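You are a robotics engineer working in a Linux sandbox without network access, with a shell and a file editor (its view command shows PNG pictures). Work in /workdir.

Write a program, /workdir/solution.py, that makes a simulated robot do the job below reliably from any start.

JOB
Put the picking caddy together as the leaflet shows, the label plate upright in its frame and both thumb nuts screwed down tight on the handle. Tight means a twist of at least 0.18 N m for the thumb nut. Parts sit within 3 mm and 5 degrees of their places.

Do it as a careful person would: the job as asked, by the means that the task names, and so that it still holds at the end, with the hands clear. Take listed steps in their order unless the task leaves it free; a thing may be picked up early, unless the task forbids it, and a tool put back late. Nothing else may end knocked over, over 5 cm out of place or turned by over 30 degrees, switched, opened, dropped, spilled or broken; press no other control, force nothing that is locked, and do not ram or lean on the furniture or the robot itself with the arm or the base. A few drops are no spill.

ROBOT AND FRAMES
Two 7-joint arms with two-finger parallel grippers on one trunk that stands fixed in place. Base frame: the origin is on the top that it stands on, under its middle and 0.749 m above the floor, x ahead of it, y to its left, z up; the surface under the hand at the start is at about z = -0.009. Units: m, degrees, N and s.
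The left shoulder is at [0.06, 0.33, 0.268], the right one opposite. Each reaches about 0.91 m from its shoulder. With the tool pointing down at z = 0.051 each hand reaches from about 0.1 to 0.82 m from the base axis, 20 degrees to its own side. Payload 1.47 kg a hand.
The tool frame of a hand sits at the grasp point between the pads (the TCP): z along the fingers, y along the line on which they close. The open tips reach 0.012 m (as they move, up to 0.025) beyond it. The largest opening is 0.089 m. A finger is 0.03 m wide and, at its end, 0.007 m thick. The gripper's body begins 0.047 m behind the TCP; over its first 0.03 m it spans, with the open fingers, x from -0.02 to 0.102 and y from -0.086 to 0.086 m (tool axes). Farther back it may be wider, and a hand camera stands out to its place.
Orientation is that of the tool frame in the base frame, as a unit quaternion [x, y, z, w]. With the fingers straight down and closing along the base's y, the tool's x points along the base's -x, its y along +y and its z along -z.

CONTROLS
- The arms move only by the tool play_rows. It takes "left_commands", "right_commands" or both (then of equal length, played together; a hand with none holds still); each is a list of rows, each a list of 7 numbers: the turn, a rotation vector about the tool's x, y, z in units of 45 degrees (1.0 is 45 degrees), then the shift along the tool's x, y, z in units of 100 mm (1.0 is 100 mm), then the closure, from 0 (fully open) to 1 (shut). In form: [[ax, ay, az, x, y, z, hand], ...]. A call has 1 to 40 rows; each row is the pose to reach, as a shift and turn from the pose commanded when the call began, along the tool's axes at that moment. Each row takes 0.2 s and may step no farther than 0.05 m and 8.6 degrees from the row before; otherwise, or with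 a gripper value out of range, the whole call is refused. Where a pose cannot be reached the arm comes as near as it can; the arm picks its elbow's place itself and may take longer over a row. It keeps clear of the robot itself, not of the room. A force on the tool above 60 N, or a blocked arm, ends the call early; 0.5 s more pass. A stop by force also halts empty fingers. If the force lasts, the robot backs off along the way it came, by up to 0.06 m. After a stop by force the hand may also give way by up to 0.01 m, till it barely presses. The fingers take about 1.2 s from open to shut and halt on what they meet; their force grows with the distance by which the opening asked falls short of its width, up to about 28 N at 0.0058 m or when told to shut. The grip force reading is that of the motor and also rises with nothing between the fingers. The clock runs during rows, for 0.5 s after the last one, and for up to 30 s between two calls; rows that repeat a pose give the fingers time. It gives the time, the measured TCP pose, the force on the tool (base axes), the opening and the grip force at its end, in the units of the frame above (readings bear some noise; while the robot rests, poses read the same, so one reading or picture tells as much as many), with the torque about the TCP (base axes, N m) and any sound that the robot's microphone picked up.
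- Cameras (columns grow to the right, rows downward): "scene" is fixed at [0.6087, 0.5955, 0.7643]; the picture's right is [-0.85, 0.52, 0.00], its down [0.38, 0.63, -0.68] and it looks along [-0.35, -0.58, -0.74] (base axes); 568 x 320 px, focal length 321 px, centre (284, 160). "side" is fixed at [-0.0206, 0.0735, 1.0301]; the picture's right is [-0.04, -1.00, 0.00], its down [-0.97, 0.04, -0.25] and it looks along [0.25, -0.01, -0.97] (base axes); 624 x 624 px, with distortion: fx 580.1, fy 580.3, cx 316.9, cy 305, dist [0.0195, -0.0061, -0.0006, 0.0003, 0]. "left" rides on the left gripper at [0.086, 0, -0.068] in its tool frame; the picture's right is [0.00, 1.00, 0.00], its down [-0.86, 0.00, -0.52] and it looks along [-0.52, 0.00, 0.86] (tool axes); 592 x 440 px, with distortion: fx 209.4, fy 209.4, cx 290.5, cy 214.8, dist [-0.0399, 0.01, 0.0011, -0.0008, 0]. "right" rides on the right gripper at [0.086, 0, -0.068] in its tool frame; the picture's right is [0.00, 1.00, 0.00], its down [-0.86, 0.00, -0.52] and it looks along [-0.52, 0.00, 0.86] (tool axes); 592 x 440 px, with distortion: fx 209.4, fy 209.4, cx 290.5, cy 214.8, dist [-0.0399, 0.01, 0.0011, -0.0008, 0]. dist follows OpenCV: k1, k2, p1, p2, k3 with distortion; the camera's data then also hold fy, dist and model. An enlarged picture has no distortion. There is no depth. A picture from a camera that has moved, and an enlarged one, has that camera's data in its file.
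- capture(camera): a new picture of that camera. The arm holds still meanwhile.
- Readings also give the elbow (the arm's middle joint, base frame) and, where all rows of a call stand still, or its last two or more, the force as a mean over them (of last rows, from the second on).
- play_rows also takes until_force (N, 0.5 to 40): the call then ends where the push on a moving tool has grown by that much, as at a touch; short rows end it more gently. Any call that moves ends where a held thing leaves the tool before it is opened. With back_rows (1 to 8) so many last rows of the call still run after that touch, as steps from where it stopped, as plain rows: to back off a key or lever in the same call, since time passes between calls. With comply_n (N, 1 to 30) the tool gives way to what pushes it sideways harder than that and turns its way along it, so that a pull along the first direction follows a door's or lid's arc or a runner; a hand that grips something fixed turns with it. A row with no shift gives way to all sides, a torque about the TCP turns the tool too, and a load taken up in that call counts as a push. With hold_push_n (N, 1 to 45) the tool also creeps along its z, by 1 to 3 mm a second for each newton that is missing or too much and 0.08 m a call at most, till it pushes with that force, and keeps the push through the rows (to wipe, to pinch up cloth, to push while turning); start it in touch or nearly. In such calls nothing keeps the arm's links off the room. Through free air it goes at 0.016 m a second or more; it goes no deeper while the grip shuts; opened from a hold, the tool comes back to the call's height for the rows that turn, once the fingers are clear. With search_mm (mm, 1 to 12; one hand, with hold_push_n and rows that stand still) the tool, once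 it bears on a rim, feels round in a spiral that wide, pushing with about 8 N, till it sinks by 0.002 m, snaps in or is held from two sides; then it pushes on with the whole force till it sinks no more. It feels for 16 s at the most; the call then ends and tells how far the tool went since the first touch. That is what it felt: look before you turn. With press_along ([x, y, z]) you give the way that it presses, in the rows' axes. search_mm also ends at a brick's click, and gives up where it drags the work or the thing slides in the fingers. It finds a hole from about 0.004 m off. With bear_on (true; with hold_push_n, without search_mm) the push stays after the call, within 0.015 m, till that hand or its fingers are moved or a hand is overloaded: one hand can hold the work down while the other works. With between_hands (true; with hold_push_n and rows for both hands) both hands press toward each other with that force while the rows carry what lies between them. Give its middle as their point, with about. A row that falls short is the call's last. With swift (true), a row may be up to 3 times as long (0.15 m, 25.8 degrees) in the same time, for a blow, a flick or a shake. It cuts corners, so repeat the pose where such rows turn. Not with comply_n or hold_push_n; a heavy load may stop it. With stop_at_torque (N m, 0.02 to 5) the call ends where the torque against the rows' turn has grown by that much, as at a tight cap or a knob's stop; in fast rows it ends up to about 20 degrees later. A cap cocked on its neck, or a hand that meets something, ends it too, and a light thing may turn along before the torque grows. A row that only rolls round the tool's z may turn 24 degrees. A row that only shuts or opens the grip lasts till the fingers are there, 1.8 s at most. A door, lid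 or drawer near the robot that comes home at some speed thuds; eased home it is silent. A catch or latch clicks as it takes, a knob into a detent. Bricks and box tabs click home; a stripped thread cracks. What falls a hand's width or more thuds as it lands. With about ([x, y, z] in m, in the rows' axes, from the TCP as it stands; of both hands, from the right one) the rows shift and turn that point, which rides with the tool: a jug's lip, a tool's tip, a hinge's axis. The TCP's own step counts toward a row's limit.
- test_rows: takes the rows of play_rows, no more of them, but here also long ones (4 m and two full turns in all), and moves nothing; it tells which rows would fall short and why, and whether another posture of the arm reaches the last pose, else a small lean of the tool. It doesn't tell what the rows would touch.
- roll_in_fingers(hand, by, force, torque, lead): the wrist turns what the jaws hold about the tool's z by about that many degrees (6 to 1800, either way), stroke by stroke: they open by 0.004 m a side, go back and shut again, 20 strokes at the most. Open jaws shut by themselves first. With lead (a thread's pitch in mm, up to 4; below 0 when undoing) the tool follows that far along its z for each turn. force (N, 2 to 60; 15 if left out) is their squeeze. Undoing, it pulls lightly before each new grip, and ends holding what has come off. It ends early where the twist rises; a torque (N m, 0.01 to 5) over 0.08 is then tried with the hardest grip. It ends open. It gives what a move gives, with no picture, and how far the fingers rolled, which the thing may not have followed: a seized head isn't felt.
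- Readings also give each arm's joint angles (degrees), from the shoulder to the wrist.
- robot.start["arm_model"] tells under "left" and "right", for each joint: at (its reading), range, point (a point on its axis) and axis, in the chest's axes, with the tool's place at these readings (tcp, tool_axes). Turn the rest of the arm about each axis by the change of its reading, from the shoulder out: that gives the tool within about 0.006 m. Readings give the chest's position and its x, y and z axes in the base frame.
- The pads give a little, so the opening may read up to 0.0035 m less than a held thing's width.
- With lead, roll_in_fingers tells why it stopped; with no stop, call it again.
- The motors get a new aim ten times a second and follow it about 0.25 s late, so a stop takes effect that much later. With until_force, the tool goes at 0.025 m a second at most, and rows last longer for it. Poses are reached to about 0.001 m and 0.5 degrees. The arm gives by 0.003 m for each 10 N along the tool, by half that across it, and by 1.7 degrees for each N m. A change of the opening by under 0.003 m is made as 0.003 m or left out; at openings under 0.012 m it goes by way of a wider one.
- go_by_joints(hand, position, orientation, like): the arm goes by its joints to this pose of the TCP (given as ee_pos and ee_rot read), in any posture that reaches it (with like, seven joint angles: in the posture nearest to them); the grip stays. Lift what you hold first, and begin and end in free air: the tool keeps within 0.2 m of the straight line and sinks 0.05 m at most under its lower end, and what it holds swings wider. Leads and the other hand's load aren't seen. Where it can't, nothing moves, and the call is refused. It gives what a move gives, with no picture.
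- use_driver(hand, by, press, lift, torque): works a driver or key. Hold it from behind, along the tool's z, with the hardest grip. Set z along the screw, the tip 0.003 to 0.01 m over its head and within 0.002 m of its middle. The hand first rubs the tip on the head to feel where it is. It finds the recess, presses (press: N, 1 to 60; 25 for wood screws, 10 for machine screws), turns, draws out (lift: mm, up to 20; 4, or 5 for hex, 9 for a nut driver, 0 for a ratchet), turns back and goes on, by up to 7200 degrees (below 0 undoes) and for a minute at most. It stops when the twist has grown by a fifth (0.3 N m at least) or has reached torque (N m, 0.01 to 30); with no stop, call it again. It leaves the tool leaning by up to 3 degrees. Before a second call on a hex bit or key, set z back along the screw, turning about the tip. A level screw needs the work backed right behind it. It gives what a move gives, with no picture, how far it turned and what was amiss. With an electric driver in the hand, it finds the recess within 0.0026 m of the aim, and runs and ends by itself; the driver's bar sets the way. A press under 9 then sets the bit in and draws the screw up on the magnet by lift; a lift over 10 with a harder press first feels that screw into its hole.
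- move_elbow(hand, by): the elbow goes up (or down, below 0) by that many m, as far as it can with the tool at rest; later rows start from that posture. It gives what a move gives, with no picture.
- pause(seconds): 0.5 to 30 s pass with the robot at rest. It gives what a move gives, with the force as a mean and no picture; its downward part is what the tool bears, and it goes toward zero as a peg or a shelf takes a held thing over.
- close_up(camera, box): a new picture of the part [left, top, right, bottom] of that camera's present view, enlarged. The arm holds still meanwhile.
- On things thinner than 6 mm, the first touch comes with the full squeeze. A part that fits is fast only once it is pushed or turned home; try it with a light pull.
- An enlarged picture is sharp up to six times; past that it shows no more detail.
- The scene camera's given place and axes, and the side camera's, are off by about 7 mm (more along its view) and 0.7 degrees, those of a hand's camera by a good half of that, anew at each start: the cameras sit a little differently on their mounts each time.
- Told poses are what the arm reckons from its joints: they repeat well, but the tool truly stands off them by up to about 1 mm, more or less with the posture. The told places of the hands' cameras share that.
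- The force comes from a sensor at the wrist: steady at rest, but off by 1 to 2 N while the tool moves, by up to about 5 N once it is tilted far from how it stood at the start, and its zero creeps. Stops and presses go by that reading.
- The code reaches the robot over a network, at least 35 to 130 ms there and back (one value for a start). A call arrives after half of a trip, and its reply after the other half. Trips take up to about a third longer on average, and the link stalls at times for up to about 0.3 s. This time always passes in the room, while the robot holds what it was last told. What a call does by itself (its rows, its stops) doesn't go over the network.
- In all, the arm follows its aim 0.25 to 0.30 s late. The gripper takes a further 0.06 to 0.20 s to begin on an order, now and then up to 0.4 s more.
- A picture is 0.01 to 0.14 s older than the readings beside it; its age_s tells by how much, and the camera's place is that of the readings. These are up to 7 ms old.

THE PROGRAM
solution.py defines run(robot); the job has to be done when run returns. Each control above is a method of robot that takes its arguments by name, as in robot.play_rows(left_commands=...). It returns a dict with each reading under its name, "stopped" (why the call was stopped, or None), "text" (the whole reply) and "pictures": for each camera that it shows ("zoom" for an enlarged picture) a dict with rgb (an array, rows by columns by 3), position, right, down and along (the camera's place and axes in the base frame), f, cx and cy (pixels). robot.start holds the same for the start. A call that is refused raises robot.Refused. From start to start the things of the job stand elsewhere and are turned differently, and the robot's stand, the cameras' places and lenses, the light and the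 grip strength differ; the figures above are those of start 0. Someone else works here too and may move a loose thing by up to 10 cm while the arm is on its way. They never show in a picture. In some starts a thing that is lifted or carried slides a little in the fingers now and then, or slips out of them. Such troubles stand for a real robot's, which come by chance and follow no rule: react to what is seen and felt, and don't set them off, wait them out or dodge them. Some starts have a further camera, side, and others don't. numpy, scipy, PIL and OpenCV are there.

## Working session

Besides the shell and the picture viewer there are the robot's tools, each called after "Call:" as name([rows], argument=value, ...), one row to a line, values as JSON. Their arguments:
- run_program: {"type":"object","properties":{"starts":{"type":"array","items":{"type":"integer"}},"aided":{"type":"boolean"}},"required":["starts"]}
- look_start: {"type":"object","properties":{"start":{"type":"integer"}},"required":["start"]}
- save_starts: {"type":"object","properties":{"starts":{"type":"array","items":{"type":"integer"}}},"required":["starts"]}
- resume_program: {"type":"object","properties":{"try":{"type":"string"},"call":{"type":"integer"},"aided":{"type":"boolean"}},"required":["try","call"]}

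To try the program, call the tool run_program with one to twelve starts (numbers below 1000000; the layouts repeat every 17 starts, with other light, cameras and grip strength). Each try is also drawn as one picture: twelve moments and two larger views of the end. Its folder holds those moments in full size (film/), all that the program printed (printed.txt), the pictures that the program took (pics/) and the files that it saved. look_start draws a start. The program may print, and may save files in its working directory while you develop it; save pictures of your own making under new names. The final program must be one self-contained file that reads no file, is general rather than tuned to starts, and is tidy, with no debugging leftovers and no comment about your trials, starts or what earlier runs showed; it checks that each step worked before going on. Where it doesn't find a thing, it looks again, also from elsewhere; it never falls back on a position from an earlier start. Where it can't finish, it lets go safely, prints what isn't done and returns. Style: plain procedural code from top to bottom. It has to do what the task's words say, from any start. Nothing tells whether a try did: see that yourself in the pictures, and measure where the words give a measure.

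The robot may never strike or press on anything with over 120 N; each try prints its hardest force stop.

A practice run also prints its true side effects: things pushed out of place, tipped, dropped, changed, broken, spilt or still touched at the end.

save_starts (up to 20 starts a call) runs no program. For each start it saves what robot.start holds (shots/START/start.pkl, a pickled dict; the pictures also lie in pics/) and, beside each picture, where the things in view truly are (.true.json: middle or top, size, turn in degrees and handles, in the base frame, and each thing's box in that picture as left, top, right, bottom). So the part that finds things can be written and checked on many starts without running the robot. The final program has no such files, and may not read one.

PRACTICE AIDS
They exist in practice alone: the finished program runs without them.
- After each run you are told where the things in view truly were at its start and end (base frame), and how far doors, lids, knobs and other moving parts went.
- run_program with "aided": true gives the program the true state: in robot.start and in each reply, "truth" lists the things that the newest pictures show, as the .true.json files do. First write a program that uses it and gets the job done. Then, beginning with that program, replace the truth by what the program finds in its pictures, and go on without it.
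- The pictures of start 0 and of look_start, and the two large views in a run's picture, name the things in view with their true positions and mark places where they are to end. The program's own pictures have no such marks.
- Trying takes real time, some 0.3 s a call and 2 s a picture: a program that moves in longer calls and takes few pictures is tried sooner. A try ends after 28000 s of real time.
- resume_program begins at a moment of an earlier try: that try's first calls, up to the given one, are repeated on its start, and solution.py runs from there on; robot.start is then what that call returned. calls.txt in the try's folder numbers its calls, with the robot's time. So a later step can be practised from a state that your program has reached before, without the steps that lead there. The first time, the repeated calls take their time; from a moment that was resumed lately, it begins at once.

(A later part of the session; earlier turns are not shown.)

```bash
cd /workdir && cat src/27_find.py src/30_motion.py src/40_plan.py
```

```text
# ---------------------------------------------------------------- finding things

def likeness(colour, rgb):
    """How well pixels go with the name of a colour, from 0 to 1."""
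    r, g, b = np.moveaxis(rgb + 4, -1, 0)
    most = np.maximum(np.maximum(r, g), b)
    grey = np.minimum(np.minimum(r, g), b) / most
    first, second = {"green": (g / r - 1.2, g / b - 1.0), "dark": (grey - 0.5, 1 - most / 115),
                     "light": (grey - 0.62, most / 80 - 1), "yellow": (0.25 - np.abs(g / r - 0.93), 0.7 - grey),
                     "orange": (0.8 - g / r, 0.6 - grey)}[colour]
    return np.clip(0.5 + 5 * np.minimum(first, second), 0, 1)


def plan_view(views, grid, colour):
    """What the views agree on in a level plane: the direction of edges (as a doubled angle), and the colour."""
    total, weights = 0, 0.3
    for view in views:
        steep = -unit(grid[::4, ::4] - view.pose[:3, 3])[..., 2]
        weight = in_sight(view, grid[::4, ::4], STAND, 4 * MM) * np.clip(2.5 * steep - 1.2, 0, 1)
        if weight.any():
            image = sample(view.image, project(view, grid))
            dx, dy = np.gradient(image, axis=(0, 1))
            xx, xy, yy = (np.einsum("ijk,ijk->ij", a, b) for a, b in ((dx, dx), (dx, dy), (dy, dy)))
            size = xx + yy + (3 + 0.05 * image[..., 1]) ** 2
            weight = cv2.resize(weight, grid.shape[1::-1])[..., None]
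            total = total + weight * np.dstack([(xx - yy) / size, 2 * xy / size, likeness(colour, image)])
            weights = weights + weight
    return cv2.GaussianBlur((0 * grid + total / weights).astype(np.float32), (0, 0), 0.8)


def colour_share(shape, pose, views, boxes):
    spots = placed(pose, shape.spots)
    found = [sample(view.image, project(view, spots))[in_sight(view, spots, boxes)] for view in views]
    return likeness(shape.colour, np.concatenate(found)).sum() / (sum(map(len, found)) + 1)


def find(shape, views, low, high, table, boxes, count=1, taken=()):
    """The best poses of a shape between two corners of the table."""
    cell, level = 2 * MM, table + shape.foot + shape.level
    edges = shape.edges[(np.abs(shape.edges[:, 2] - shape.level) < 2 * MM) & (np.abs(shape.edges[:, 5]) < 0.1)]
    rim = int(np.hypot(*shape.edges[:, :2].T).max() / cell) + 2
    axes = [np.arange(a - rim * cell, b + rim * cell, cell) for a, b in zip(low, high)]
    grid = np.stack(np.meshgrid(*axes, [level], indexing="ij"), -1)[:, :, 0]
    plan = plan_view(views, grid, shape.colour)
    scores = np.full(np.array(plan.shape[:2]) - 2 * rim, -9.0)
    yaws = np.zeros_like(scores)
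    for yaw in np.arange(0, shape.period, 130 / rim):
        pattern = np.zeros((2 * rim + 1, 2 * rim + 1, 3), np.float32)
        (i, j), (k, m) = (np.round(placed(turn(z=yaw), points)[:, :2] / cell + rim).astype(int).T
                          for points in (edges[:, :3], shape.spots))
        x, y, _ = placed(turn(z=yaw), edges[:, 3:6]).T
        np.add.at(pattern, (i, j), np.c_[y * y - x * x, -2 * x * y, 0 * x] / len(i))
        np.add.at(pattern, (k, m, 2), 0.3 / len(k))
        score = cv2.matchTemplate(plan, pattern, cv2.TM_CCORR)
        yaws[score > scores] = yaw
        scores = np.maximum(scores, score)
    found = []
    for _ in range(count + len(taken) + 3):
        i, j = np.unravel_index(np.argmax(scores), scores.shape)
        first = scores[i, j]  # DEBUG
        cv2.circle(scores, (int(j), int(i)), 10, -9, -1)
        pose = shift(*grid[i + rim, j + rim, :2], table + shape.foot) @ turn(z=yaws[i, j])
        pose, support = fit(shape.edges, pose, views, leeway(8, 8, 4, 0, 0, 5), boxes, (8, 5, 3, 1.5, 0.8))
        share = colour_share(shape, pose, views, boxes)
        CANDIDATES.append((pose, first, support, share))  # DEBUG
        if support > 0.35 and share > 0.5:
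            found.append((support * share, pose))
    best = []
    for _, pose in sorted(found, key=lambda entry: -entry[0]):
        if all(apart(pose, other)[0] > 20 * MM for other in best + list(taken)):
            best.append(pose)
    return best[:count]
CANDIDATES = []  # DEBUG


# ---------------------------------------------------------------- moving the arms

def tool(job, hand):
    """The measured pose of a hand."""
    pose = shift(*job.reading[hand + "_ee_pos"])
    pose[:3, :3] = Rotation.from_quat(job.reading[hand + "_ee_rot"]).as_matrix()
    return pose


def as_rows(job, hand, poses):
    closure = 1 - job.opening[hand] / WIDEST
    steps = [inv(job.aim[hand]) @ pose for pose in poses]
    return {hand + "_commands": [np.r_[twist(s) / 45, s[:3, 3] * 10, closure].tolist() for s in steps]}


def subdivide(start, path, stride):
    """Cut a path into rows that the robot takes."""
    poses = []
    for end in path:
        distance, angle = apart(start, end)
        count = int(max(distance / stride, angle / 7.5)) + 1
        for part in np.arange(1, count + 1) / count:
            poses.append(shift(*(end - start)[:3, 3] * part) @ start @ turn(*twist(inv(start) @ end) * part))
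        start = end
    return poses


def play(job, hand, poses, **options):
    """Play poses as rows and keep track of the commanded pose. Gives the reason for a stop, or None."""
    for first in range(0, len(poses), 22):
        rows = poses[first:first + 22]
        job.reading = job.robot.play_rows(**as_rows(job, hand, rows), **options)
        error = inv(rows[-1]) @ tool(job, hand)
        distance, angle = apart(error, np.eye(4))
        if job.reading["stopped"] or distance > 2 * MM or angle > 1: print("   play", (job.reading["stopped"] or "")[:90], round(distance * 1e3, 1), round(angle, 1), job.reading[hand + "_force"], job.reading[hand + "_width"], [l for l in job.reading["text"].split("\n") if "sound" in l or "heard" in l])  # DEBUG
        near = not job.reading["stopped"] and distance < 2 * MM and apart(job.aim[hand], rows[-1])[0] < 0.1
        job.aim[hand] = rows[-1] @ shift(*error[:3, 3] * (0.4 if near else 1)) @ turn(*twist(error) * (0.3 if angle < 1 else 1))
        if job.reading["stopped"]:
            return job.reading["stopped"]
    return None


def follow(job, hand, path, stride=0.035, **options):
    return play(job, hand, subdivide(job.aim[hand], path, stride) + [path[-1]], **options)


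def grip(job, hand, opening):
    job.opening[hand] = opening
    play(job, hand, [job.aim[hand]] * 4)


def to_polar(hand, pose):
    """Radius and bearing from the shoulder, height, spin against the bearing, and lean."""
    x, y = pose[:2, 3] - SHOULDER[hand]
    axis = np.cross([0, 0, -1], pose[:3, 2])
    lean = unit(axis) * np.degrees(np.arctan2(np.linalg.norm(axis), -pose[2, 2]))
    bearing = np.degrees(np.arctan2(y, x))
    spin = (heading(turn(*-lean) @ pose @ DOWN) - bearing) % 360
    return np.array([np.hypot(x, y), bearing, pose[2, 3], spin, lean[0], lean[1]])


def from_polar(hand, polar):
    radius, bearing, height, spin, *lean = polar
    x, y = SHOULDER[hand] + radius * turn(z=bearing)[:2, 0]
    return shift(x, y, height) @ turn(*lean) @ turn(z=spin + bearing) @ DOWN


def arc(hand, start, end):
    """A path round the shoulder on which the wrist stays within its range."""
    a, b = to_polar(hand, start), to_polar(hand, end)
    count = int(max(abs(b[1] - a[1]) / 20, abs(b[3] + b[1] - a[3] - a[1]) / 50)) + 1
    return [from_polar(hand, a + (b - a) * k / count) for k in range(1, count + 1)]


def parked(hand):
    return from_polar(hand, [0.38, 70 * SIDE[hand], 0.32, 180, 0, 0])


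# ---------------------------------------------------------------- planning

def raised(pose, height):
    return shift(z=height) @ pose


def obstacles(job, *ignored):
    things = [thing for thing in job.things if all(thing is not other for other in ignored)]
    return job.fixtures + [part for thing in things for part in moved(thing.pose, thing.shape.boxes)]


def clearance(boxes, others):
    """The gap that two sets of boxes leave at least."""
    (a, half_a), (b, half_b) = (map(np.array, zip(*group)) for group in (boxes, others))
    axes_a, axes_b = np.broadcast_arrays(a[:, None, :3, :3], b[None, :, :3, :3])
    across = np.cross(axes_a[..., None], axes_b[..., None, :], axis=2).reshape(len(a), len(b), 3, 9)
    axes = unit(np.concatenate([axes_a, axes_b, across], -1).swapaxes(-1, -2))
    gaps = (np.abs(axes @ (a[:, None] - b)[..., :3, 3:]) - np.abs(axes @ axes_a) @ half_a[:, None, :, None]
            - np.abs(axes @ axes_b) @ half_b[..., None])
    return gaps.max(2).min()


def route(job, hand, start, end, body, room):
    """A path up, round the shoulder and down on which the body stays clear of the room, or None."""
    for height in (0.19, 0.27, 0.37):
        first, last = (raised(pose, max(job.table + height - pose[2, 3], 0)) for pose in (start, end))
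        path = [first] + arc(hand, first, last)
        if all(clearance(moved(pose, body), room) > 12 * MM for pose in subdivide(first, path, 0.02)):
            return path + [end]
    return None


def in_reach(job, hand, path):
    try:
        text = job.robot.test_rows(**as_rows(job, hand, path))["text"]
    except job.robot.Refused as refusal:
        print("   refused", refusal)  # DEBUG
        return False
    if "every row is in reach" not in text: print("   reach", hand, len(path), text[:260].replace("\n", " "))  # DEBUG
    return "every row is in reach" in text


def travel(job, hand, end, held=None):
    body = hand_boxes(job.opening[hand]) + (moved(held.in_hand, held.shape.boxes) if held else [])
    path = route(job, hand, job.aim[hand], end, body, obstacles(job, held))
    if path is None:
        raise Setback("there is no free way")
    if follow(job, hand, path) or apart(tool(job, hand), end)[0] > 4 * MM:
        raise Setback("the arm did not get there")


def park(job, hand):
    if job.active == hand:
        travel(job, hand, parked(hand))
        job.reading = job.robot.move_elbow(hand=hand, by=0.2)
        job.aim[hand], job.active = tool(job, hand), None


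def take_turn(job, hand, opening):
    """Clear the way for a hand and set its fingers."""
    park(job, OTHER[hand])
    job.active = hand
    if job.opening[hand] != opening:
        grip(job, hand, opening)


def strain(hand, pose):
    """How awkward a pose is for an arm."""
    radius, bearing, _, spin = to_polar(hand, pose @ shift(z=-0.1))[:4]
    return (30 * max(0.27 - radius, radius - 0.62, 0) + ((spin - 180) / 135) ** 6
            + max(abs(bearing) - 70, 0) / 30)


def grasps(shape):
    """Tool poses that hold a shape, in its frame, each with a cost."""
    yaws = np.arange(0, 360, 22.5) if shape.period == 45 else (0, 180)
    for yaw, pitch in product(yaws, (0, 15, -15, 30, -30, 42, -42)):
        tips = shape.top - shape.bite + 15 * MM * abs(np.sin(np.radians(pitch)))
        on_lobes = shape.period == 45 and yaw % 45 == 0
        yield (shift(z=tips) @ turn(z=yaw) @ DOWN @ turn(y=pitch) @ shift(z=-tip_reach(shape.width)),
               abs(pitch) / 8 + on_lobes)


def choose_grasp(job, thing, goal):
    """A hand, a grasp and a turn of the goal with which the thing can be taken and brought there."""
    shape, room, options = thing.shape, obstacles(job, thing), []
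    body = hand_boxes(shape.opening)
    goals = [goal @ turn(z=yaw) for yaw in range(0, 360, max(shape.period, 90))]

    def cramp(pose):
        gap = clearance(moved(pose, body), room)
        return max(6 * MM - gap, 0) / (3 * MM) if gap > 1 * MM else np.inf

    for grasp, cost in grasps(shape):
        cost += cramp(thing.pose @ grasp)
        for end in goals if cost < np.inf else []:
            total = cost + cramp(end @ grasp)
            options += [(total + strain(hand, thing.pose @ grasp) + strain(hand, end @ grasp)
                         + 0.3 * (hand != job.active), hand, grasp, end) for hand in HANDS if total < np.inf]
    for cost, hand, grasp, end in sorted(options, key=lambda option: option[0])[:60]:
        take_turn(job, hand, shape.opening)
        there = route(job, hand, job.aim[hand], thing.pose @ grasp, body, obstacles(job))
        onward = route(job, hand, thing.pose @ grasp, end @ grasp, body + moved(inv(grasp), shape.boxes), room)
        if there and onward and in_reach(job, hand, there + onward):
            print(" plan", thing.kind, hand, round(cost, 1), to_polar(hand, thing.pose @ grasp).round(2), to_polar(hand, end @ grasp).round(2))  # DEBUG
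            return hand, grasp, end
    raise Setback("no hand can take it")
```

```bash
cd /workdir && cat src/50_look.py src/90_run.py build.sh rec.py dev.py pc.py tab.py
```

```text
# ---------------------------------------------------------------- looking

def snapshot(job, hand, part=None):
    if part is None:
        picture = job.robot.capture(camera=hand)["pictures"][hand]
    else:
        picture = job.robot.close_up(camera=hand, box=part)["pictures"]["zoom"]
    return make_view(picture, tool(job, hand), job.reading[hand + "_width"], job.correction[hand])


def close_views(job, hand, points, width=200):
    """Enlarged pictures, each of so many pixels of the hand camera's view, that cover the points."""
    lens, pose, views = job.lens[hand], tool(job, hand), []
    points = placed(lens.tool @ inv(pose), points)
    pixels = project(lens, points[in_sight(lens, points)])
    size, full = np.array([width, width * 3 // 4]), np.array(lens.rgb.shape[1::-1])
    while len(pixels) > 3 and len(views) < 4:
        covered = pixels[max(np.all(np.abs(pixels[:, None] - np.vstack([pixels, pixels.mean(0)])) < 0.45 * size, -1).T, key=sum)]
        corner = np.clip((covered.min(0) + covered.max(0) - size) / 2, 0, full - size).astype(int)
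        views.append(snapshot(job, hand, np.r_[corner, corner + size].tolist()))
        pixels = pixels[np.any((pixels < corner) | (pixels > corner + size), 1)]
    return views


def camera_over(x, y, z, yaw, pitch):
    """The tool pose that brings a hand camera to a place."""
    return shift(x, y, z) @ turn(z=yaw) @ DOWN @ turn(y=pitch) @ shift(*-MOUNT[:3, 3])


def survey(job, hand):
    """Pictures of a hand's side of the table from high up, with the camera turned many ways."""
    take_turn(job, hand, WIDEST)
    views = []
    for x, y, z, yaw, pitch in [(0.25, 0.62, 0.40, 200, 10), (0.33, 0.50, 0.40, 110, 15), (0.38, 0.42, 0.40, 50, 15),
                                (0.42, 0.36, 0.40, 180, 20), (0.40, 0.28, 0.40, 290, 20), (0.32, 0.16, 0.40, 270, 25),
                                (0.27, 0.12, 0.42, 200, 0), (0.30, 0.07, 0.40, 120, 20), (0.33, 0.05, 0.40, 20, 15)]:
        travel(job, hand, camera_over(x, y * SIDE[hand], z, yaw * SIDE[hand], pitch))
        views.append(snapshot(job, hand))
    return views


def take_stock(job):
    """Calibrate both hand cameras and find every thing of the job."""
    views = []
    for hand in HANDS:
        own = survey(job, hand)
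        job.correction[hand] = calibrate(own)[0]
        for view in own:
            view.pose = view.pose @ job.correction[hand]
        job.lens[hand] = own[0]
        views += own
    middle = np.zeros(2)
    for kind, count, low, high in [("tub", 1, (0.12, -0.5), (0.5, 0.5)), ("leaflet", 1, (0.1, -0.5), (0.5, 0.5)),
                                   ("divider", 4, (-0.1, 0.13), (0.2, 0.48)), ("label", 1, (-0.18, 0.14), (0.1, 0.4)),
                                   ("partition", 1, (-0.05, -0.42), (0.25, -0.15)),
                                   ("handle", 1, (-0.35, -0.58), (0.42, 0.3)), ("nut", 2, (-0.35, -0.58), (0.42, 0.3))]:
        for pose in find(SHAPES[kind], views, middle + low, middle + high, job.table, obstacles(job), count):
            job.things.append(SimpleNamespace(kind=kind, shape=SHAPES[kind], pose=pose, seat=None))
            print("found", kind, pose[:3, 3].round(4), round(heading(pose), 1))  # DEBUG
        middle = job.things[0].pose[:2, 3]
    job.table = np.median([thing.pose[2, 3] - thing.shape.foot for thing in job.things]) - 0.5 * MM
    for thing in job.things:
        thing.pose[2, 3] = job.table + thing.shape.foot
        if thing.shape.foot:
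            job.fixtures += moved(thing.pose, [box(-25, 25, -25, 25, -5, 14)])
    job.tub = job.things[0]
    if job.tub.pose[0, 0] < 0:
        job.tub.pose = job.tub.pose @ turn(z=180)


def refit(job, hand, thing, play, width=200, held=None):
    """Where a thing is by fresh close-ups, and how well they bear that out."""
    views = close_views(job, hand, placed(thing.pose, thing.shape.edges[:, :3]), width)
    boxes = obstacles(job, thing, held) + (moved(tool(job, hand) @ held.in_hand, held.shape.boxes) if held else [])
    pose, support = fit(thing.shape.edges, thing.pose, views, play, boxes, (3.0, 2.0, 1.2, 0.7, 0.5))
    share = colour_share(thing.shape, pose, views, boxes) if views else 0
    print("  refit", thing.kind, len(views), ((inv(thing.pose) @ pose)[:3, 3] * 1e3).round(2), twist(inv(thing.pose) @ pose).round(2), round(support, 2), round(share, 2))  # DEBUG
    note("refit", thing.kind, hand, len(views), thing.pose, pose, job.tub.pose, boxes)  # DEBUG
    return pose if support > 0.38 and share > 0.5 else None


NOTES = []  # DEBUG
def note(*a): NOTES.append(a)  # DEBUG


def views_over(job, hand, point):
    """Pictures of the table round a point, from above and from several sides."""
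    take_turn(job, hand, WIDEST)
    radius, bearing = to_polar(hand, shift(*point) @ DOWN)[:2]
    views = []
    for outward, sideways, spin in ((0.1, -0.08, 150), (0.02, 0, 180), (0.1, 0.08, 210)):
        reach = np.clip(radius + outward, 0.28, 0.6)
        travel(job, hand, from_polar(hand, [reach, bearing + np.degrees(sideways / reach), 0.32, spin, 0, 0]) @ turn(y=15))
        views += close_views(job, hand, point + np.array(list(product((-0.1, 0, 0.1), (-0.1, 0, 0.1), [0]))), 296)
    return views


def search(job, hand, thing):
    """Find a thing that is not where it was."""
    taken = [other.pose for other in job.things if other.kind == thing.kind and other is not thing]
    point = np.r_[thing.pose[:2, 3], job.table]
    views = views_over(job, hand, point)
    print("  truth", [(t["name"], t["centre"], t["yaw"], t["tilt"]) for t in job.robot.capture(camera=hand).get("truth") or [] if thing.kind in t["name"]])  # DEBUG
    found = find(thing.shape, views, point[:2] - 0.14, point[:2] + 0.14, job.table, obstacles(job, thing), 1, taken)
    if not found:
        raise Setback("it is nowhere to be seen")
    print("  search", ((inv(thing.pose) @ found[0])[:3, 3] * 1e3).round(1))  # DEBUG
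    thing.pose = found[0]


# ---------------------------------------------------------------- the job

def pick(job, thing, goal):
    hand, grasp, end = choose_grasp(job, thing, goal)
    travel(job, hand, raised(thing.pose @ grasp, thing.shape.bite + 20 * MM))
    pose = refit(job, hand, thing, leeway(3, 3, 0.3, 0, 0, 4))
    if pose is None:
        raise Setback("it is not where it was")
    thing.pose, target = pose, pose @ grasp
    if follow(job, hand, [raised(target, thing.shape.bite + 10 * MM), target], until_force=6):
        raise Setback("the fingers met something")
    grip(job, hand, 0)
    thing.in_hand = inv(tool(job, hand)) @ thing.pose
    print("  gripped", job.reading[hand + "_width"], job.reading[hand + "_grip_force"], job.reading[hand + "_force"], round(thing.in_hand[1, 3] * 1e3, 1))  # DEBUG
    thing.in_hand[1, 3] = 0
    if abs(job.reading[hand + "_width"] - thing.shape.width) > 0.4 * thing.shape.width:
        raise Setback("the fingers did not get it")
    return hand, inv(job.tub.pose) @ end


def spy(job, hand, thing):  # DEBUG
    reply = job.robot.close_up(camera=hand, box=[150, 150, 430, 360] if thing.kind in ("divider", "label") else [230, 200, 350, 290] if thing.kind == "nut" else [70, 30, 510, 360])  # DEBUG
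    names = {'partition': 'long partition', 'divider': 'short divider', 'label': 'label plate', 'handle': 'carry handle', 'nut': 'thumb nut'}  # DEBUG
    mid = placed(tool(job, hand) @ thing.in_hand, [0, 0, thing.shape.top / 2])  # DEBUG
    for t in sorted([t for t in reply.get("truth") or [] if t["name"] == names[thing.kind]], key=lambda t: np.linalg.norm(t["centre"] - mid))[:1]:  # DEBUG
        print("  spy off", (tool(job, hand)[:3, :3].T @ (t["centre"] - mid) * 1e3).round(1), "tilt", t["tilt"], "in tub", (placed(inv(job.tub.pose), t["centre"]) * 1e3).round(1), t["foot_top_z"], job.reading[hand + "_width"])  # DEBUG
        note("spy", thing.kind, hand, t, tool(job, hand), thing.in_hand, job.tub.pose)  # DEBUG


def insert(job, hand, thing, seat):
    entry = {"partition": 68, "divider": 67, "label": 36, "handle": 19, "nut": 15}[thing.kind] * MM
    travel(job, hand, raised(job.tub.pose @ seat @ inv(thing.in_hand), entry + 25 * MM), thing)
    spy(job, hand, thing)  # DEBUG
    pose = refit(job, hand, job.tub, leeway(2, 2, 1, 0, 0, 0.5), held=thing)
    if pose is None:
        raise Setback("the tub is not in sight")
    job.tub.pose = pose
    target = job.tub.pose @ seat @ inv(thing.in_hand)
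    follow(job, hand, [raised(target, entry + 5 * MM)])
    stop = follow(job, hand, [raised(target, 4 * MM)], 0.003, until_force=8) or follow(job, hand, [raised(target, -4 * MM)], 0.001, until_force=6)
    print("  down", ((inv(target) @ tool(job, hand))[:3, 3] * 1e3).round(1), job.reading[hand + "_force"], job.reading[hand + "_ft_torque"])  # DEBUG
    spy(job, hand, thing)  # DEBUG
    if thing.kind == "nut":
        for _ in range(4):
            job.reading = job.robot.roll_in_fingers(hand=hand, by=1080, force=20, torque=0.26, lead=1.0)
            print("  roll", [l for l in job.reading["text"].split("\n") if not l.startswith((OTHER[hand], "chest", hand + "_")) or "angles" in l])  # DEBUG
            print("  at", ((inv(target) @ tool(job, hand))[:3, 3] * 1e3).round(1), twist(inv(target) @ tool(job, hand)).round(1))  # DEBUG
            spy(job, hand, thing)  # DEBUG
            if job.reading["stopped"]:
                break
        job.aim[hand] = tool(job, hand)
    grip(job, hand, thing.shape.opening)
    follow(job, hand, [raised(job.aim[hand], thing.shape.bite + 20 * MM)], 0.015)
    thing.pose, thing.seat = job.tub.pose @ seat, seat
    refit(job, hand, thing, leeway(1, 1, 3, 0, 2, 1))


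def run(robot):
    job = SimpleNamespace(robot=robot, reading=robot.start, opening=dict.fromkeys(HANDS, WIDEST), active=None,
                          correction=dict.fromkeys(HANDS, np.eye(4)), lens={}, things=[], fixtures=list(STAND),
                          table=-5 * MM)
    np.set_printoptions(suppress=True, linewidth=200)  # DEBUG
    job.aim = {hand: tool(job, hand) for hand in HANDS}
    for hand in HANDS:
        up = raised(job.aim[hand], max(0.32 - job.aim[hand][2, 3], 0))
        follow(job, hand, [up, up @ turn(z=job.reading[hand + "_joint angles"][6] * SIDE[hand] / 3)])
        job.active = hand
        park(job, hand)
    take_stock(job)
    for kind, seat in SEATS:
        thing = next(thing for thing in job.things if thing.kind == kind and thing.seat is None)
        for _ in range(4):
            try:
                hand, turned = pick(job, thing, job.tub.pose @ seat)
                insert(job, hand, thing, turned)
                break
            except Setback as setback:
                print("SETBACK", kind, setback, tool(job, job.active)[:3, 3])
                try:
                    grip(job, job.active, thing.shape.opening)
                    follow(job, job.active, [raised(job.aim[job.active], max(0.15 - job.aim[job.active][2, 3], 0))])
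                    search(job, job.active, thing)
                except Setback as setback:
                    print("GIVE UP", kind, setback)
                    thing.seat = seat
                    break
    park(job, job.active)
cd /workdir; cat src/*.py > prog.py; cat prog.py rec.py > solution.py; python3 -m py_compile solution.py


_run = run
def run(robot):
    import pickle, sys, traceback
    log = []
    def strip(r):
        r = dict(r); r['pictures'] = {k: {a: b for a, b in v.items() if a != 'rgb'} for k, v in r['pictures'].items()}; return r
    class Rec:
        start = robot.start; Refused = robot.Refused
        def __getattr__(self, name):
            def call(**k):
                try: r = getattr(robot, name)(**k)
                except robot.Refused as e:
                    log.append((name, k, str(e))); raise
                log.append((name, k, strip(r))); return r
            return call
    class Out:
        f = open('log.txt', 'w'); new = True
        def write(self, s):
            if self.new: self.f.write('[%d] ' % len(log))
            self.f.write(s); self.new = s.endswith('\n')
        def flush(self): self.f.flush()
    global note
    def note(*a): NOTES.append((len(log),) + a)
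    old, sys.stdout = sys.stdout, Out()
    try: _run(Rec())
    except Exception: print(traceback.format_exc()[-900:].rstrip() + ' CRASH')
    finally:
        sys.stdout.flush(); sys.stdout = old
        pickle.dump(NOTES, open('notes.pkl', 'wb'))
        pickle.dump((strip(robot.start), log), open('rec.pkl', 'wb'))
        print(''.join(open('log.txt').readlines()[-1:])[:100])
import sys,pickle,glob,os,time,importlib
import numpy as np, cv2
from PIL import Image
os.system('sh /workdir/build.sh')
import prog; from prog import *
from orth import sheet
np.set_printoptions(suppress=True,linewidth=200,precision=4)
def load(d):
    start,log=pickle.load(open(d+'/rec.pkl','rb'))
    files=sorted((f for f in glob.glob(d+'/pics/*.png') if not os.path.basename(f).startswith('000_')),key=lambda f:int(os.path.basename(f).split('_')[0])); k=0
    for name,a,r in log:
        if isinstance(r,dict):
            for c,p in r['pictures'].items(): p['file']=files[k]; k+=1
    for c,p in start['pictures'].items():
        p['file']=d+'/pics/000_%s.png'%c
        if os.path.exists(p['file']): p['rgb']=np.array(Image.open(p['file']).convert('RGB'))
    return start,log
def pic(p):
    p=dict(p); p['rgb']=np.array(Image.open(p['file']).convert('RGB')); return p
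def raw_views(d,corr=None,calls=None):
    start,log=load(d); job=SimpleNamespace(reading=start); out=[]
    for n,(name,a,r) in enumerate(log):
        if not isinstance(r,dict): continue
        if 'left_ee_pos' in r: job.reading=r
        for c,p in r['pictures'].items():
            h=a['camera']
            if calls is not None and n+1 not in calls: continue
            v=make_view(pic(p),tool(job,h),job.reading[h+'_width'],np.eye(4) if corr is None else corr[h]); v.hand=h; v.call=n+1; v.truth=r.get('truth'); out.append(v)
    return out
def draw(v,items,scale=1,boxes=(),gain=1.3):
    im=cv2.resize((255*(v.rgb/255)**(1/gain)).astype(np.uint8),None,fx=scale,fy=scale,interpolation=cv2.INTER_CUBIC)
    for k,(e,T) in enumerate(items):
        if isinstance(e,str): e=SHAPES[e].edges
        for p in outline(v,e,T,boxes)[2]: cv2.circle(im,tuple(np.round(((p+.5)*scale-.5)*16).astype(int).tolist()),20,[(255,0,255),(0,255,255),(255,0,0)][k%3],-1,cv2.LINE_AA,4)
    cv2.putText(im,str(getattr(v,'call','')),(4,14),0,0.5,(255,255,255),1)
    return im
NAMES={'caddy tub':'tub','long partition':'partition','short divider':'divider','label plate':'label','carry handle':'handle','thumb nut':'nut','leaflet':'leaflet'}
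def truth(s):
    import json; out={}
    for f in glob.glob('/workdir/shots/%d/pics/*.true.json'%(s%17)):
        for t in json.load(open(f))['things']:
            n=NAMES[t['name']]; T=shift(*t['centre'][:2],t['foot_top_z'][0])@turn(z=t['yaw'])
            if n=='tub': T=T@turn(z=90)@shift(0.0035)
            out[n,tuple(t['centre'])]=T
    res={}
    for (n,_),T in out.items(): res.setdefault(n,[]).append(T)
    if 'tub' not in res: res['tub']=[res['partition'][0]@turn(z=90)@shift(-0.1,0.275,-0.005)]
    return res
def corr_of(d):
    import re
    L=[l for l in open(d+'/log.txt') if 'marks' in l]; c={}
    for h,l in zip(HANDS,L):
        a,b=[np.array(x.split(),float) for x in re.findall(r'\[([-\d\. ]+)\]',l)[1:]]; c[h]=nudged(np.eye(4),np.r_[a*1e-3,np.radians(b)])
    return c
def refits(d,kinds):
    N=[n for n in pickle.load(open(d+'/notes.pkl','rb')) if n[1]=='refit']; 
    V={v.call:v for v in raw_views(d,corr_of(d),{c for n in N if n[2] in kinds for c in range(n[0]-n[4]+1,n[0]+1)})}
    out=[]
    for k,n in enumerate(N):
        if n[2] in kinds: out.append(SimpleNamespace(call=n[0],kind=n[2],hand=n[3],views=[V[c] for c in range(n[0]-n[4]+1,n[0]+1) if c in V],before=n[5],pose=n[6],tub=n[7],boxes=n[8],prev=N[k-1][2],d=d))
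    return out
# pc.py run cols scale call call ... : montage of the pictures taken in those calls
import sys,pickle,glob,os
from mont import mont
d='runs/'+sys.argv[1]; start,log=pickle.load(open(d+'/rec.pkl','rb'))
files=sorted((f for f in glob.glob(d+'/pics/*.png') if not os.path.basename(f).startswith('000_')),key=lambda f:int(os.path.basename(f).split('_')[0])); k=0; m={}
for n,(name,a,r) in enumerate(log):
    if isinstance(r,dict):
        for c in r['pictures']: m[n+1]=files[k]; k+=1
calls=[]
for a in sys.argv[4:]:
    lo,*hi=map(int,a.split('-')); calls+=[c for c in range(lo,(hi or [lo])[0]+1) if c in m]
print(calls); mont([m[c] for c in calls],'pics/m.png',int(sys.argv[2]),float(sys.argv[3]))
import sys,re,glob
for d in sorted(glob.glob('runs/%s_*'%sys.argv[1]),key=lambda d:int(d.split('start')[1])):
    print('==',d); row=''
    for l in open(d+'/log.txt'):
        l=re.sub(r' +',' ',l.strip()).replace('[ ','[').replace(' ]',']')
        if ' plan ' in l:
            if row and re.search(sys.argv[2],row): print(row)
            p=l.split(); row='%s %s %s %s'%(p[0],p[2][:4],p[3][0],p[4]); n=0
        elif 'spy off' in l:
            n+=1
            m=re.search(r'off (\[.*?\]) tilt (\d+) in tub (\[.*?\])',l)
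            if n==1: row+=' hand%s t%s'%m.groups()[:2]
            elif n==2: row+=' tub%s t%s'%(m.group(3),m.group(2))
            else: row+=' z'+m.group(3).split()[-1][:-1]
        elif ' down ' in l: row+=' down '+re.search(r'down \[(.*?)\]',l).group(1).split()[-1]
        elif 'refit tub' in l: row+=' T'+re.search(r'\d (\[.*?\])',l).group(1)
        elif ' roll ' in l: row+=' R'+re.search(r'rolled: ([-\d]+)',l).group(1)+('!' if 'stopped' in l else '')
    if re.search(sys.argv[2],row): print(row)
```

View /workdir/start0/pics/000_side.png

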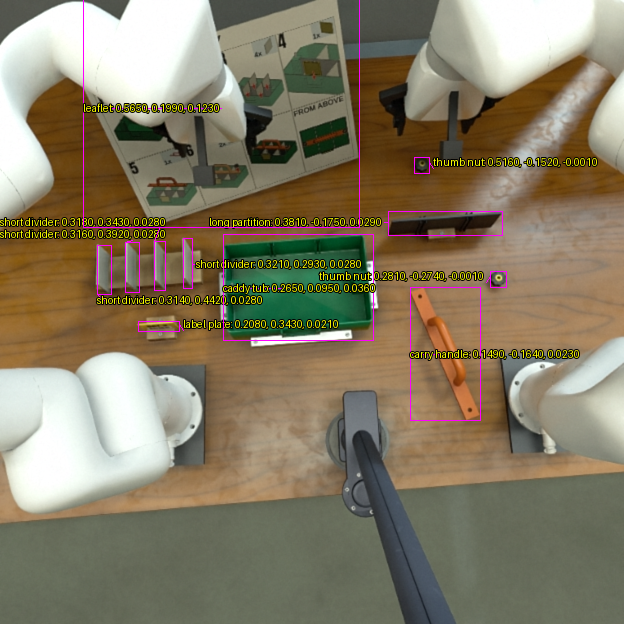

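```bash
cd /workdir && ls runs && ls runs/011_start4 && cat runs/011_start4/log.txt | cut -c1-230 | head -120
```

```text
002_start7
003_start0
004_start0
005_start0
006_start11
007_start2
008_start0
008_start1
008_start10
008_start12
008_start15
008_start3
008_start4
008_start5
008_start6
008_start7
008_start8
008_start9
009_start2
011_start0
011_start1
011_start11
011_start12
011_start15
011_start2
011_start3
011_start4
011_start5
011_start6
011_start7
011_start9
calls.txt
film
film.png
log.txt
notes.pkl
pics
printed.txt
rec.pkl
solution.py
[26] marks 485 [-4.2  0.2  1.7] [-0.25  0.25  0.15]
[47] marks 242 [-0.2  3.   5.4] [ 0.71  0.34 -0.34]
[47] found tub [ 0.2627  0.0585 -0.0093] 174.0
[47] found leaflet [ 0.5943 -0.0357 -0.0072] -89.0
[47] found divider [0.3531 0.346  0.001 ] 174.3
[47] found divider [0.3429 0.2467 0.0009] 174.9
[47] found divider [0.3481 0.2965 0.0016] 174.1
[47] found divider [0.3583 0.3957 0.0011] 174.1
[47] found label [ 0.2391  0.3126 -0.001 ] 85.0
[47] found partition [ 0.3334 -0.2252 -0.0004] 84.0
[47] found handle [ 0.0426 -0.174  -0.0063] 170.5
[47] found nut [ 0.3983 -0.1957 -0.0048] 18.2
[47] found nut [ 0.1298  0.1147 -0.0047] 0.7
[49]  plan partition right 0.0 [  0.29  20.98   0.07 243.05  -0.    -0.  ] [  0.44  62.44   0.07 201.52  -0.    -0.  ]
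[52]   refit partition 2 [-0.24  0.29 -0.35] [-0.   -0.    0.04] 0.81 0.93
[54]   gripped 0.0039 25.9 [0.0, 0.0, 0.0] -0.1
[56]   spy off [-0.5  0.  -0.2] tilt 0 in tub [  0.2   0.5 130.3] [0.091, 0.158] 0.0039
[60]   refit tub 4 [-0.19 -0.04 -1.13] [0.   0.   0.04] 0.79 0.95
[64]    play stopped in row 8 (right hand): the force on the tool changed by as much as was asked; the  4.3 0.2 [0.0, -0.1, 0.5] 0.0039 []
[64]   down [ 0.3  0.5 -0.3] [0.0, -0.1, 0.5] [0.07, 0.03, 0.0]
[65]   spy off [ 0.3 -0.2 -0.7] tilt 0 in tub [ 0.4  0.6 38.5] [-0.002, 0.065] 0.0039
[69]   refit partition 2 [-0.29 -0.67 -0.36] [0.   0.75 0.05] 0.85 0.93
[71]    play  2.1 0.3 [0.2, 0.3, 0.0] 0.0179 []
[74]  plan divider left 0.3 [  0.29   3.13   0.07 171.15  -0.    -0.  ] [  0.4  -53.18   0.06 227.19   0.    -0.  ]
[76]   refit divider 1 [ 0.21  0.14 -0.19] [-0.    0.   -0.21] 0.7 0.93
[78]   gripped 0.0028 24.4 [0.3, -0.6, 0.4] 0.2
[80]   spy off [0.3 0.2 0.2] tilt 0 in tub [ 40.1 -42.5 128.5] [0.09, 0.154] 0.0028
[83]   refit tub 3 [-0.6   0.16  0.5 ] [ 0.   -0.    0.02] 0.57 0.91
[87]    play stopped in row 8 (left hand): the force on the tool changed by as much as was asked; the c 4.7 0.1 [-0.1, 0.0, 0.6] 0.0028 []
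[87]   down [ 0.7  0.4 -0.6] [-0.1, 0.0, 0.6] [0.03, 0.0, 0.0]
[88]   spy off [0.3 0.4 0.7] tilt 0 in tub [ 40.7 -42.7  36. ] [-0.002, 0.062] 0.0028
[91]   refit divider 1 [-0.17  0.24 -0.83] [-0.   -0.72 -0.35] 0.8 0.93
[92]  plan divider left 0.0 [  0.29 -16.41   0.07 191.28  -0.    -0.  ] [  0.35 -62.9    0.06 236.92   0.    -0.  ]
[94]   refit divider 1 [ 0.52  0.3  -0.2 ] [-0.    0.   -0.88] 0.7 0.93
[96]   gripped 0.0028 24.9 [-0.1, -0.2, 0.6] -0.2
[98]   spy off [-0.2 -0.5  0.8] tilt 0 in tub [-39.9 -41.1 128. ] [0.09, 0.154] 0.0028
[102]   refit tub 4 [ 0.77 -0.03  0.2 ] [ 0.   -0.    0.02] 0.65 0.95
[106]    play stopped in row 8 (left hand): the force on the tool changed by as much as was asked; the c 4.3 0.0 [-0.3, -0.4, 0.9] 0.0028 []
[106]   down [ 0.4  0.4 -0.2] [-0.3, -0.4, 0.9] [0.09, -0.03, -0.01]
[107]   spy off [-0.2  0.5  0.5] tilt 0 in tub [-39.5 -42.9  35.8] [-0.002, 0.062] 0.0028
[110]   refit divider 1 [-0.02  0.17 -0.59] [-0.   -0.15  0.11] 0.78 0.93
[111]  plan divider left 0.0 [  0.29  -6.64   0.07 180.72   0.    -0.  ] [  0.34 -43.47   0.06 217.52   0.    -0.  ]
[113]   refit divider 1 [ 0.28  0.4  -0.03] [-0.   -0.   -0.09] 0.67 0.93
[115]   gripped 0.0028 24.8 [-0.1, -0.2, 0.6] -0.1
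[117]   spy off [-0.8 -0.4  0.5] tilt 0 in tub [ 39.1  42.7 127.8] [0.09, 0.154] 0.0028
[120]   refit tub 3 [-0.78 -0.04 -0.34] [-0.   -0.    0.07] 0.57 0.91
[124]    play stopped in row 7 (left hand): the force on the tool changed by as much as was asked; the c 4.9 0.0 [0.2, 0.0, 0.7] 0.0028 []
[124]   down [-0.5  0.4 -0.8] [0.2, 0.0, 0.7] [0.0, 0.01, 0.0]
[125]   spy off [-0.2  0.   0.7] tilt 0 in tub [39.  41.6 36.1] [-0.002, 0.062] 0.0028
[128]   refit divider 1 [0.14 0.08 0.23] [ 0.    0.5  -0.08] 0.85 0.93
[129]  plan divider left 0.0 [  0.31  12.42   0.07 161.7    0.    -0.  ] [  0.28 -53.52   0.06 227.63   0.    -0.  ]
[131]   refit divider 1 [ 0.09  0.12 -0.22] [-0.    0.   -0.07] 0.67 0.93
[133]   gripped 0.0028 25.1 [0.1, 0.0, 0.4] -0.2
[135]   spy off [ 0.  -0.1  4.7] tilt 0 in tub [-39.5  42.5 124.1] [0.086, 0.15] 0.0028
[139]   refit tub 4 [0.86 0.16 0.11] [ 0.   -0.   -0.05] 0.63 0.95
[143]    play stopped in row 3 (left hand): the force on the tool changed by as much as was asked; the c 8.5 0.0 [0.2, 0.0, 0.9] 0.0028 []
[143]   down [ 0.6  0.6 -4.4] [0.2, 0.0, 0.9] [0.04, -0.01, -0.01]
[144]   spy off [-0.2 -0.1  4.4] tilt 0 in tub [-39.3  41.5  36. ] [-0.002, 0.062] 0.0028
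[147]   refit divider 1 [-0.14  0.31 -0.1 ] [-0.   -0.83 -0.07] 0.77 0.93
[151]    reach right 13 right hand would fall short: row 12, 13 (row 12: the arm would meet the other arm; short by 0.219 m and 1.0 degrees; another posture of the arm reaches the last pose)
[154]  plan label left 3.8 [ 0.18 -5.55  0.06 90.53 -0.   -0.  ] [  0.29 -65.41   0.09 149.47   0.    -0.  ]
[157]   refit label 1 [-0.18 -0.09 -0.17] [-0.    0.   -0.89] 0.66 0.93
[159]   gripped 0.0028 25.4 [-0.1, -0.1, 0.6] 0.1
[161]   spy off [ 0.6 -0.1  0.8] tilt 0 in tub [-83.2  -0.3 120. ] [0.089, 0.139] 0.0028
[165]   refit tub 4 [ 0.12 -0.26  0.03] [ 0.    0.   -0.01] 0.59 0.95
[168]    play stopped in row 6 (left hand): the force on the tool changed by as much as was asked; the c 4.6 0.1 [-0.3, 0.1, 0.9] 0.0028 []
[168]   down [ 0.6 -0.5 -0.5] [-0.3, 0.1, 0.9] [0.01, -0.03, -0.02]
[169]   spy off [ 0.4 -0.3  0.6] tilt 0 in tub [-82.2  -0.9  59. ] [0.028, 0.078] 0.0028
[172]   refit label 1 [-0.07 -0.59 -0.54] [ 0.   -0.11  0.34] 0.85 0.93
[174]    reach left 8 left hand would fall short: row 3, 4, 5, 6 (row 3: the arm would meet the other arm; short by 0.016 m and 4.0 degrees; another posture of the arm reaches the last pose)
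[175]    reach left 8 left hand would fall short: row 3, 4, 5 (row 3: the arm would meet the other arm; short by 0.008 m and 2.0 degrees; another posture of the arm reaches the last pose)
[176]    reach left 8 left hand would fall short: row 3, 4, 5, 6 (row 3: the arm would meet the other arm; short by 0.016 m and 4.0 degrees; another posture of the arm reaches the last pose)
[177]    reach left 12 left hand would fall short: row 3, 4, 5, 6, 7, 8, 9, 10 (row 3: the arm would meet the other arm; short by 0.008 m and 2.0 degrees; another posture of the arm reaches the last pose)
[178]    reach left 8 left hand would fall short: row 3, 4, 5, 6 (row 3: the arm would meet the other arm; short by 0.048 m and 14.0 degrees; another posture of the arm reaches the last pose)
[179]    reach left 8 left hand would fall short: row 3, 4, 5 (row 3: the arm would meet the other arm; short by 0.028 m and 9.0 degrees; another posture of the arm reaches the last pose)
[180]    reach left 9 left hand would fall short: row 5 (row 5: the arm would meet the other arm; short by 0.024 m and 0.0 degrees; another posture of the arm reaches the last pose)
[181]  plan handle left 2.8 [  0.5  -92.71   0.06  83.17  -2.49 -14.79] [  0.34 -53.97   0.14 138.02  14.92  -1.55]
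[184]   refit handle 2 [-0.6   0.16 -0.17] [-0.    0.    0.09] 0.43 0.92
[186]   gripped 0.016 28.3 [-0.6, 0.4, 0.7] -0.0
[188]   spy off [0.7 0.5 0.4] tilt 0 in tub [ -0.8  -0.5 148. ] [0.11, 0.175] 0.016
[191]   refit tub 3 [ 0.05  0.28 -0.02] [ 0.   -0.   -0.04] 0.75 0.93
[194]    play stopped in row 8 (left hand): the force on the tool changed by as much as was asked; the c 4.7 0.1 [-0.4, 0.2, 1.3] 0.016 []
[194]   down [ 0.1  0.3 -0.7] [-0.4, 0.2, 1.3] [-0.15, -0.01, -0.04]
[195]   spy off [ 0.5 -0.3  0.6] tilt 0 in tub [  0.1  -0.7 104. ] [0.066, 0.13] 0.016
[199]   refit handle 2 [ 1.19 -0.01  1.42] [-0.    1.52  0.21] 0.51 0.92
[201]  plan nut left 0.9 [  0.63 -57.24   0.02 187.92   0.     0.  ] [  0.43 -63.3    0.1  169.81   0.    -0.  ]
[203]   refit nut 1 [-0.02 -0.    0.2 ] [0.   0.   1.51] 0.57 0.92
[205]   gripped 0.0263 28.5 [-0.4, -0.1, 1.3] 0.3
[207]   spy off [-0.6  0.5  0.2] tilt 0 in tub [  -0.7 -108.4  126. ] [0.112, 0.128] 0.0263
[209]   refit tub 2 [-0.09  0.03  0.14] [ 0.   -0.    0.03] 0.82 0.92
[211]    play  2.4 0.2 [-1.5, 2.2, 5.7] 0.0263 []
[212]    play stopped in row 4 (left hand): the force on the tool changed by as much as was asked; the c 10.3 0.3 [-0.7, 0.1, 1.6] 0.0263 []
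[212]   down [ 0.5  0.3 -6.3] [-0.7, 0.1, 1.6] [0.01, -0.06, -0.01]
[213]   spy off [-0.4  0.3  0.5] tilt 0 in tub [  -0.4 -110.4   91.8] [0.078, 0.094] 0.0263
[214]   roll ['clock: 407.9', 'left_joint angles: [38.6, 2.6, 24.8, 137.0, -2.3, 39.8, -148.7]', 'right_joint angles: [-61.1, -19.6, -7.5, 121.4, -2.6, 77.9, 2.2]', 'fingers rolled: 1040.0', 'strokes: 7']
[214]   at [-0.1  0.3 -2.7] [  1.4  -0.4 140.6]
[215]   spy off [ 0.8 -0.2 -0.1] tilt 0 in tub [  -0.4 -110.4   88.8] [0.075, 0.091] 0.0409
[216]   roll ['clock: 469.4', 'left_joint angles: [29.4, 3.0, 33.7, 137.1, -1.6, 39.7, -149.9]', 'right_joint angles: [-61.0, -19.6, -7.5, 121.4, -2.6, 77.9, 2.2]', 'fingers rolled: 900.0', 'strokes: 6']
[216]   at [-1.   0.4 -1. ] [  0.9   0.9 140.8]
[217]   spy off [0.3 0.5 0.2] tilt 0 in tub [  -0.5 -109.4   86.8] [0.073, 0.089] 0.0409
[218]   roll ['clock: 503.9', 'left_joint angles: [34.8, 2.8, 28.5, 137.6, -2.0, 38.8, 40.6]', 'right_joint angles: [-61.0, -19.6, -7.5, 121.4, -2.6, 77.9, 2.2]', 'fingers rolled: 207.0', 'strokes: 4', 'stopped: the twist at the w
[218]   at [-0.8  0.3  0.7] [ -0.3   1.3 -49.2]
[219]   spy off [-0.2 -0.5 -0.5] tilt 0 in tub [  -0.5 -109.4   85.8] [0.072, 0.088] 0.04
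[222]   refit nut 1 [-0.65  0.37  0.64] [-0.    1.51 -1.91] 0.47 0.92
[223]    play  3.0 0.2 [-0.5, -0.2, 0.9] 0.04 []
[227]    reach right 14 right hand would fall short: row 8, 9, 10, 11, 12 (row 8: the arm would meet the robot's body; short by 0.031 m and 71.0 degrees; another posture of the arm reaches the last pose)
[228]  plan nut right 1.5 [  0.45  81.08   0.02 122.1    0.     0.  ] [  0.54  66.72   0.1  219.82   0.    -0.  ]
[231]   refit nut 1 [ 0.38 -0.3   0.2 ] [-0.    0.   -0.15] 0.56 0.92
[233]   gripped 0.0263 28.1 [0.2, 0.3, -0.1] -0.5
[235]   spy off [ 0.1 -0.  -1.4] tilt 0 in tub [ -1.4 110.7 126.8] [0.113, 0.129] 0.0263
[237]   refit tub 2 [-0.13 -0.26 -0.48] [-0.    0.   -0.17] 0.67 0.91
[240]    play stopped in row 5 (right hand): the force on the tool changed by as much as was asked; the  8.9 0.3 [0.2, 1.1, 0.3] 0.0263 []
[240]   down [-0.4  0.5 -4.9] [0.2, 1.1, 0.3] [-0.12, 0.01, -0.04]
[241]   spy off [ 0.4 -0.  -1.4] tilt 0 in tub [  0.5 110.2  92.3] [0.078, 0.094] 0.0263
[242]   roll ['clock: 604.4', 'left_joint angles: [-36.0, -22.6, -28.0, 121.1, -10.5, 79.3, 10.0]', 'right_joint angles: [59.0, 23.0, 8.4, 108.5, -4.7, 49.7, 144.4]', 'fingers rolled: 1080.0', 'strokes: 7']
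[242]   at [-1.1  0.6 -2.1] [   1.4    0.4 -179.2]
[243]   spy off [-0.3 -0.  -1.2] tilt 0 in tub [  0.5 110.2  89.3] [0.075, 0.091] 0.0395
[244]   roll ['clock: 666.9', 'left_joint angles: [-36.0, -22.6, -28.0, 121.1, -10.5, 79.3, 10.0]', 'right_joint angles: [65.6, 22.9, 1.2, 109.2, -0.6, 48.3, 162.4]', 'fingers rolled: 920.0', 'strokes: 6']
[244]   at [-0.1  0.8  1. ] [   0.6    0.  -158.4]
[245]   spy off [ 0.9  0.2 -2.3] tilt 0 in tub [  0.5 110.2  87.3] [0.073, 0.089] 0.0403
```

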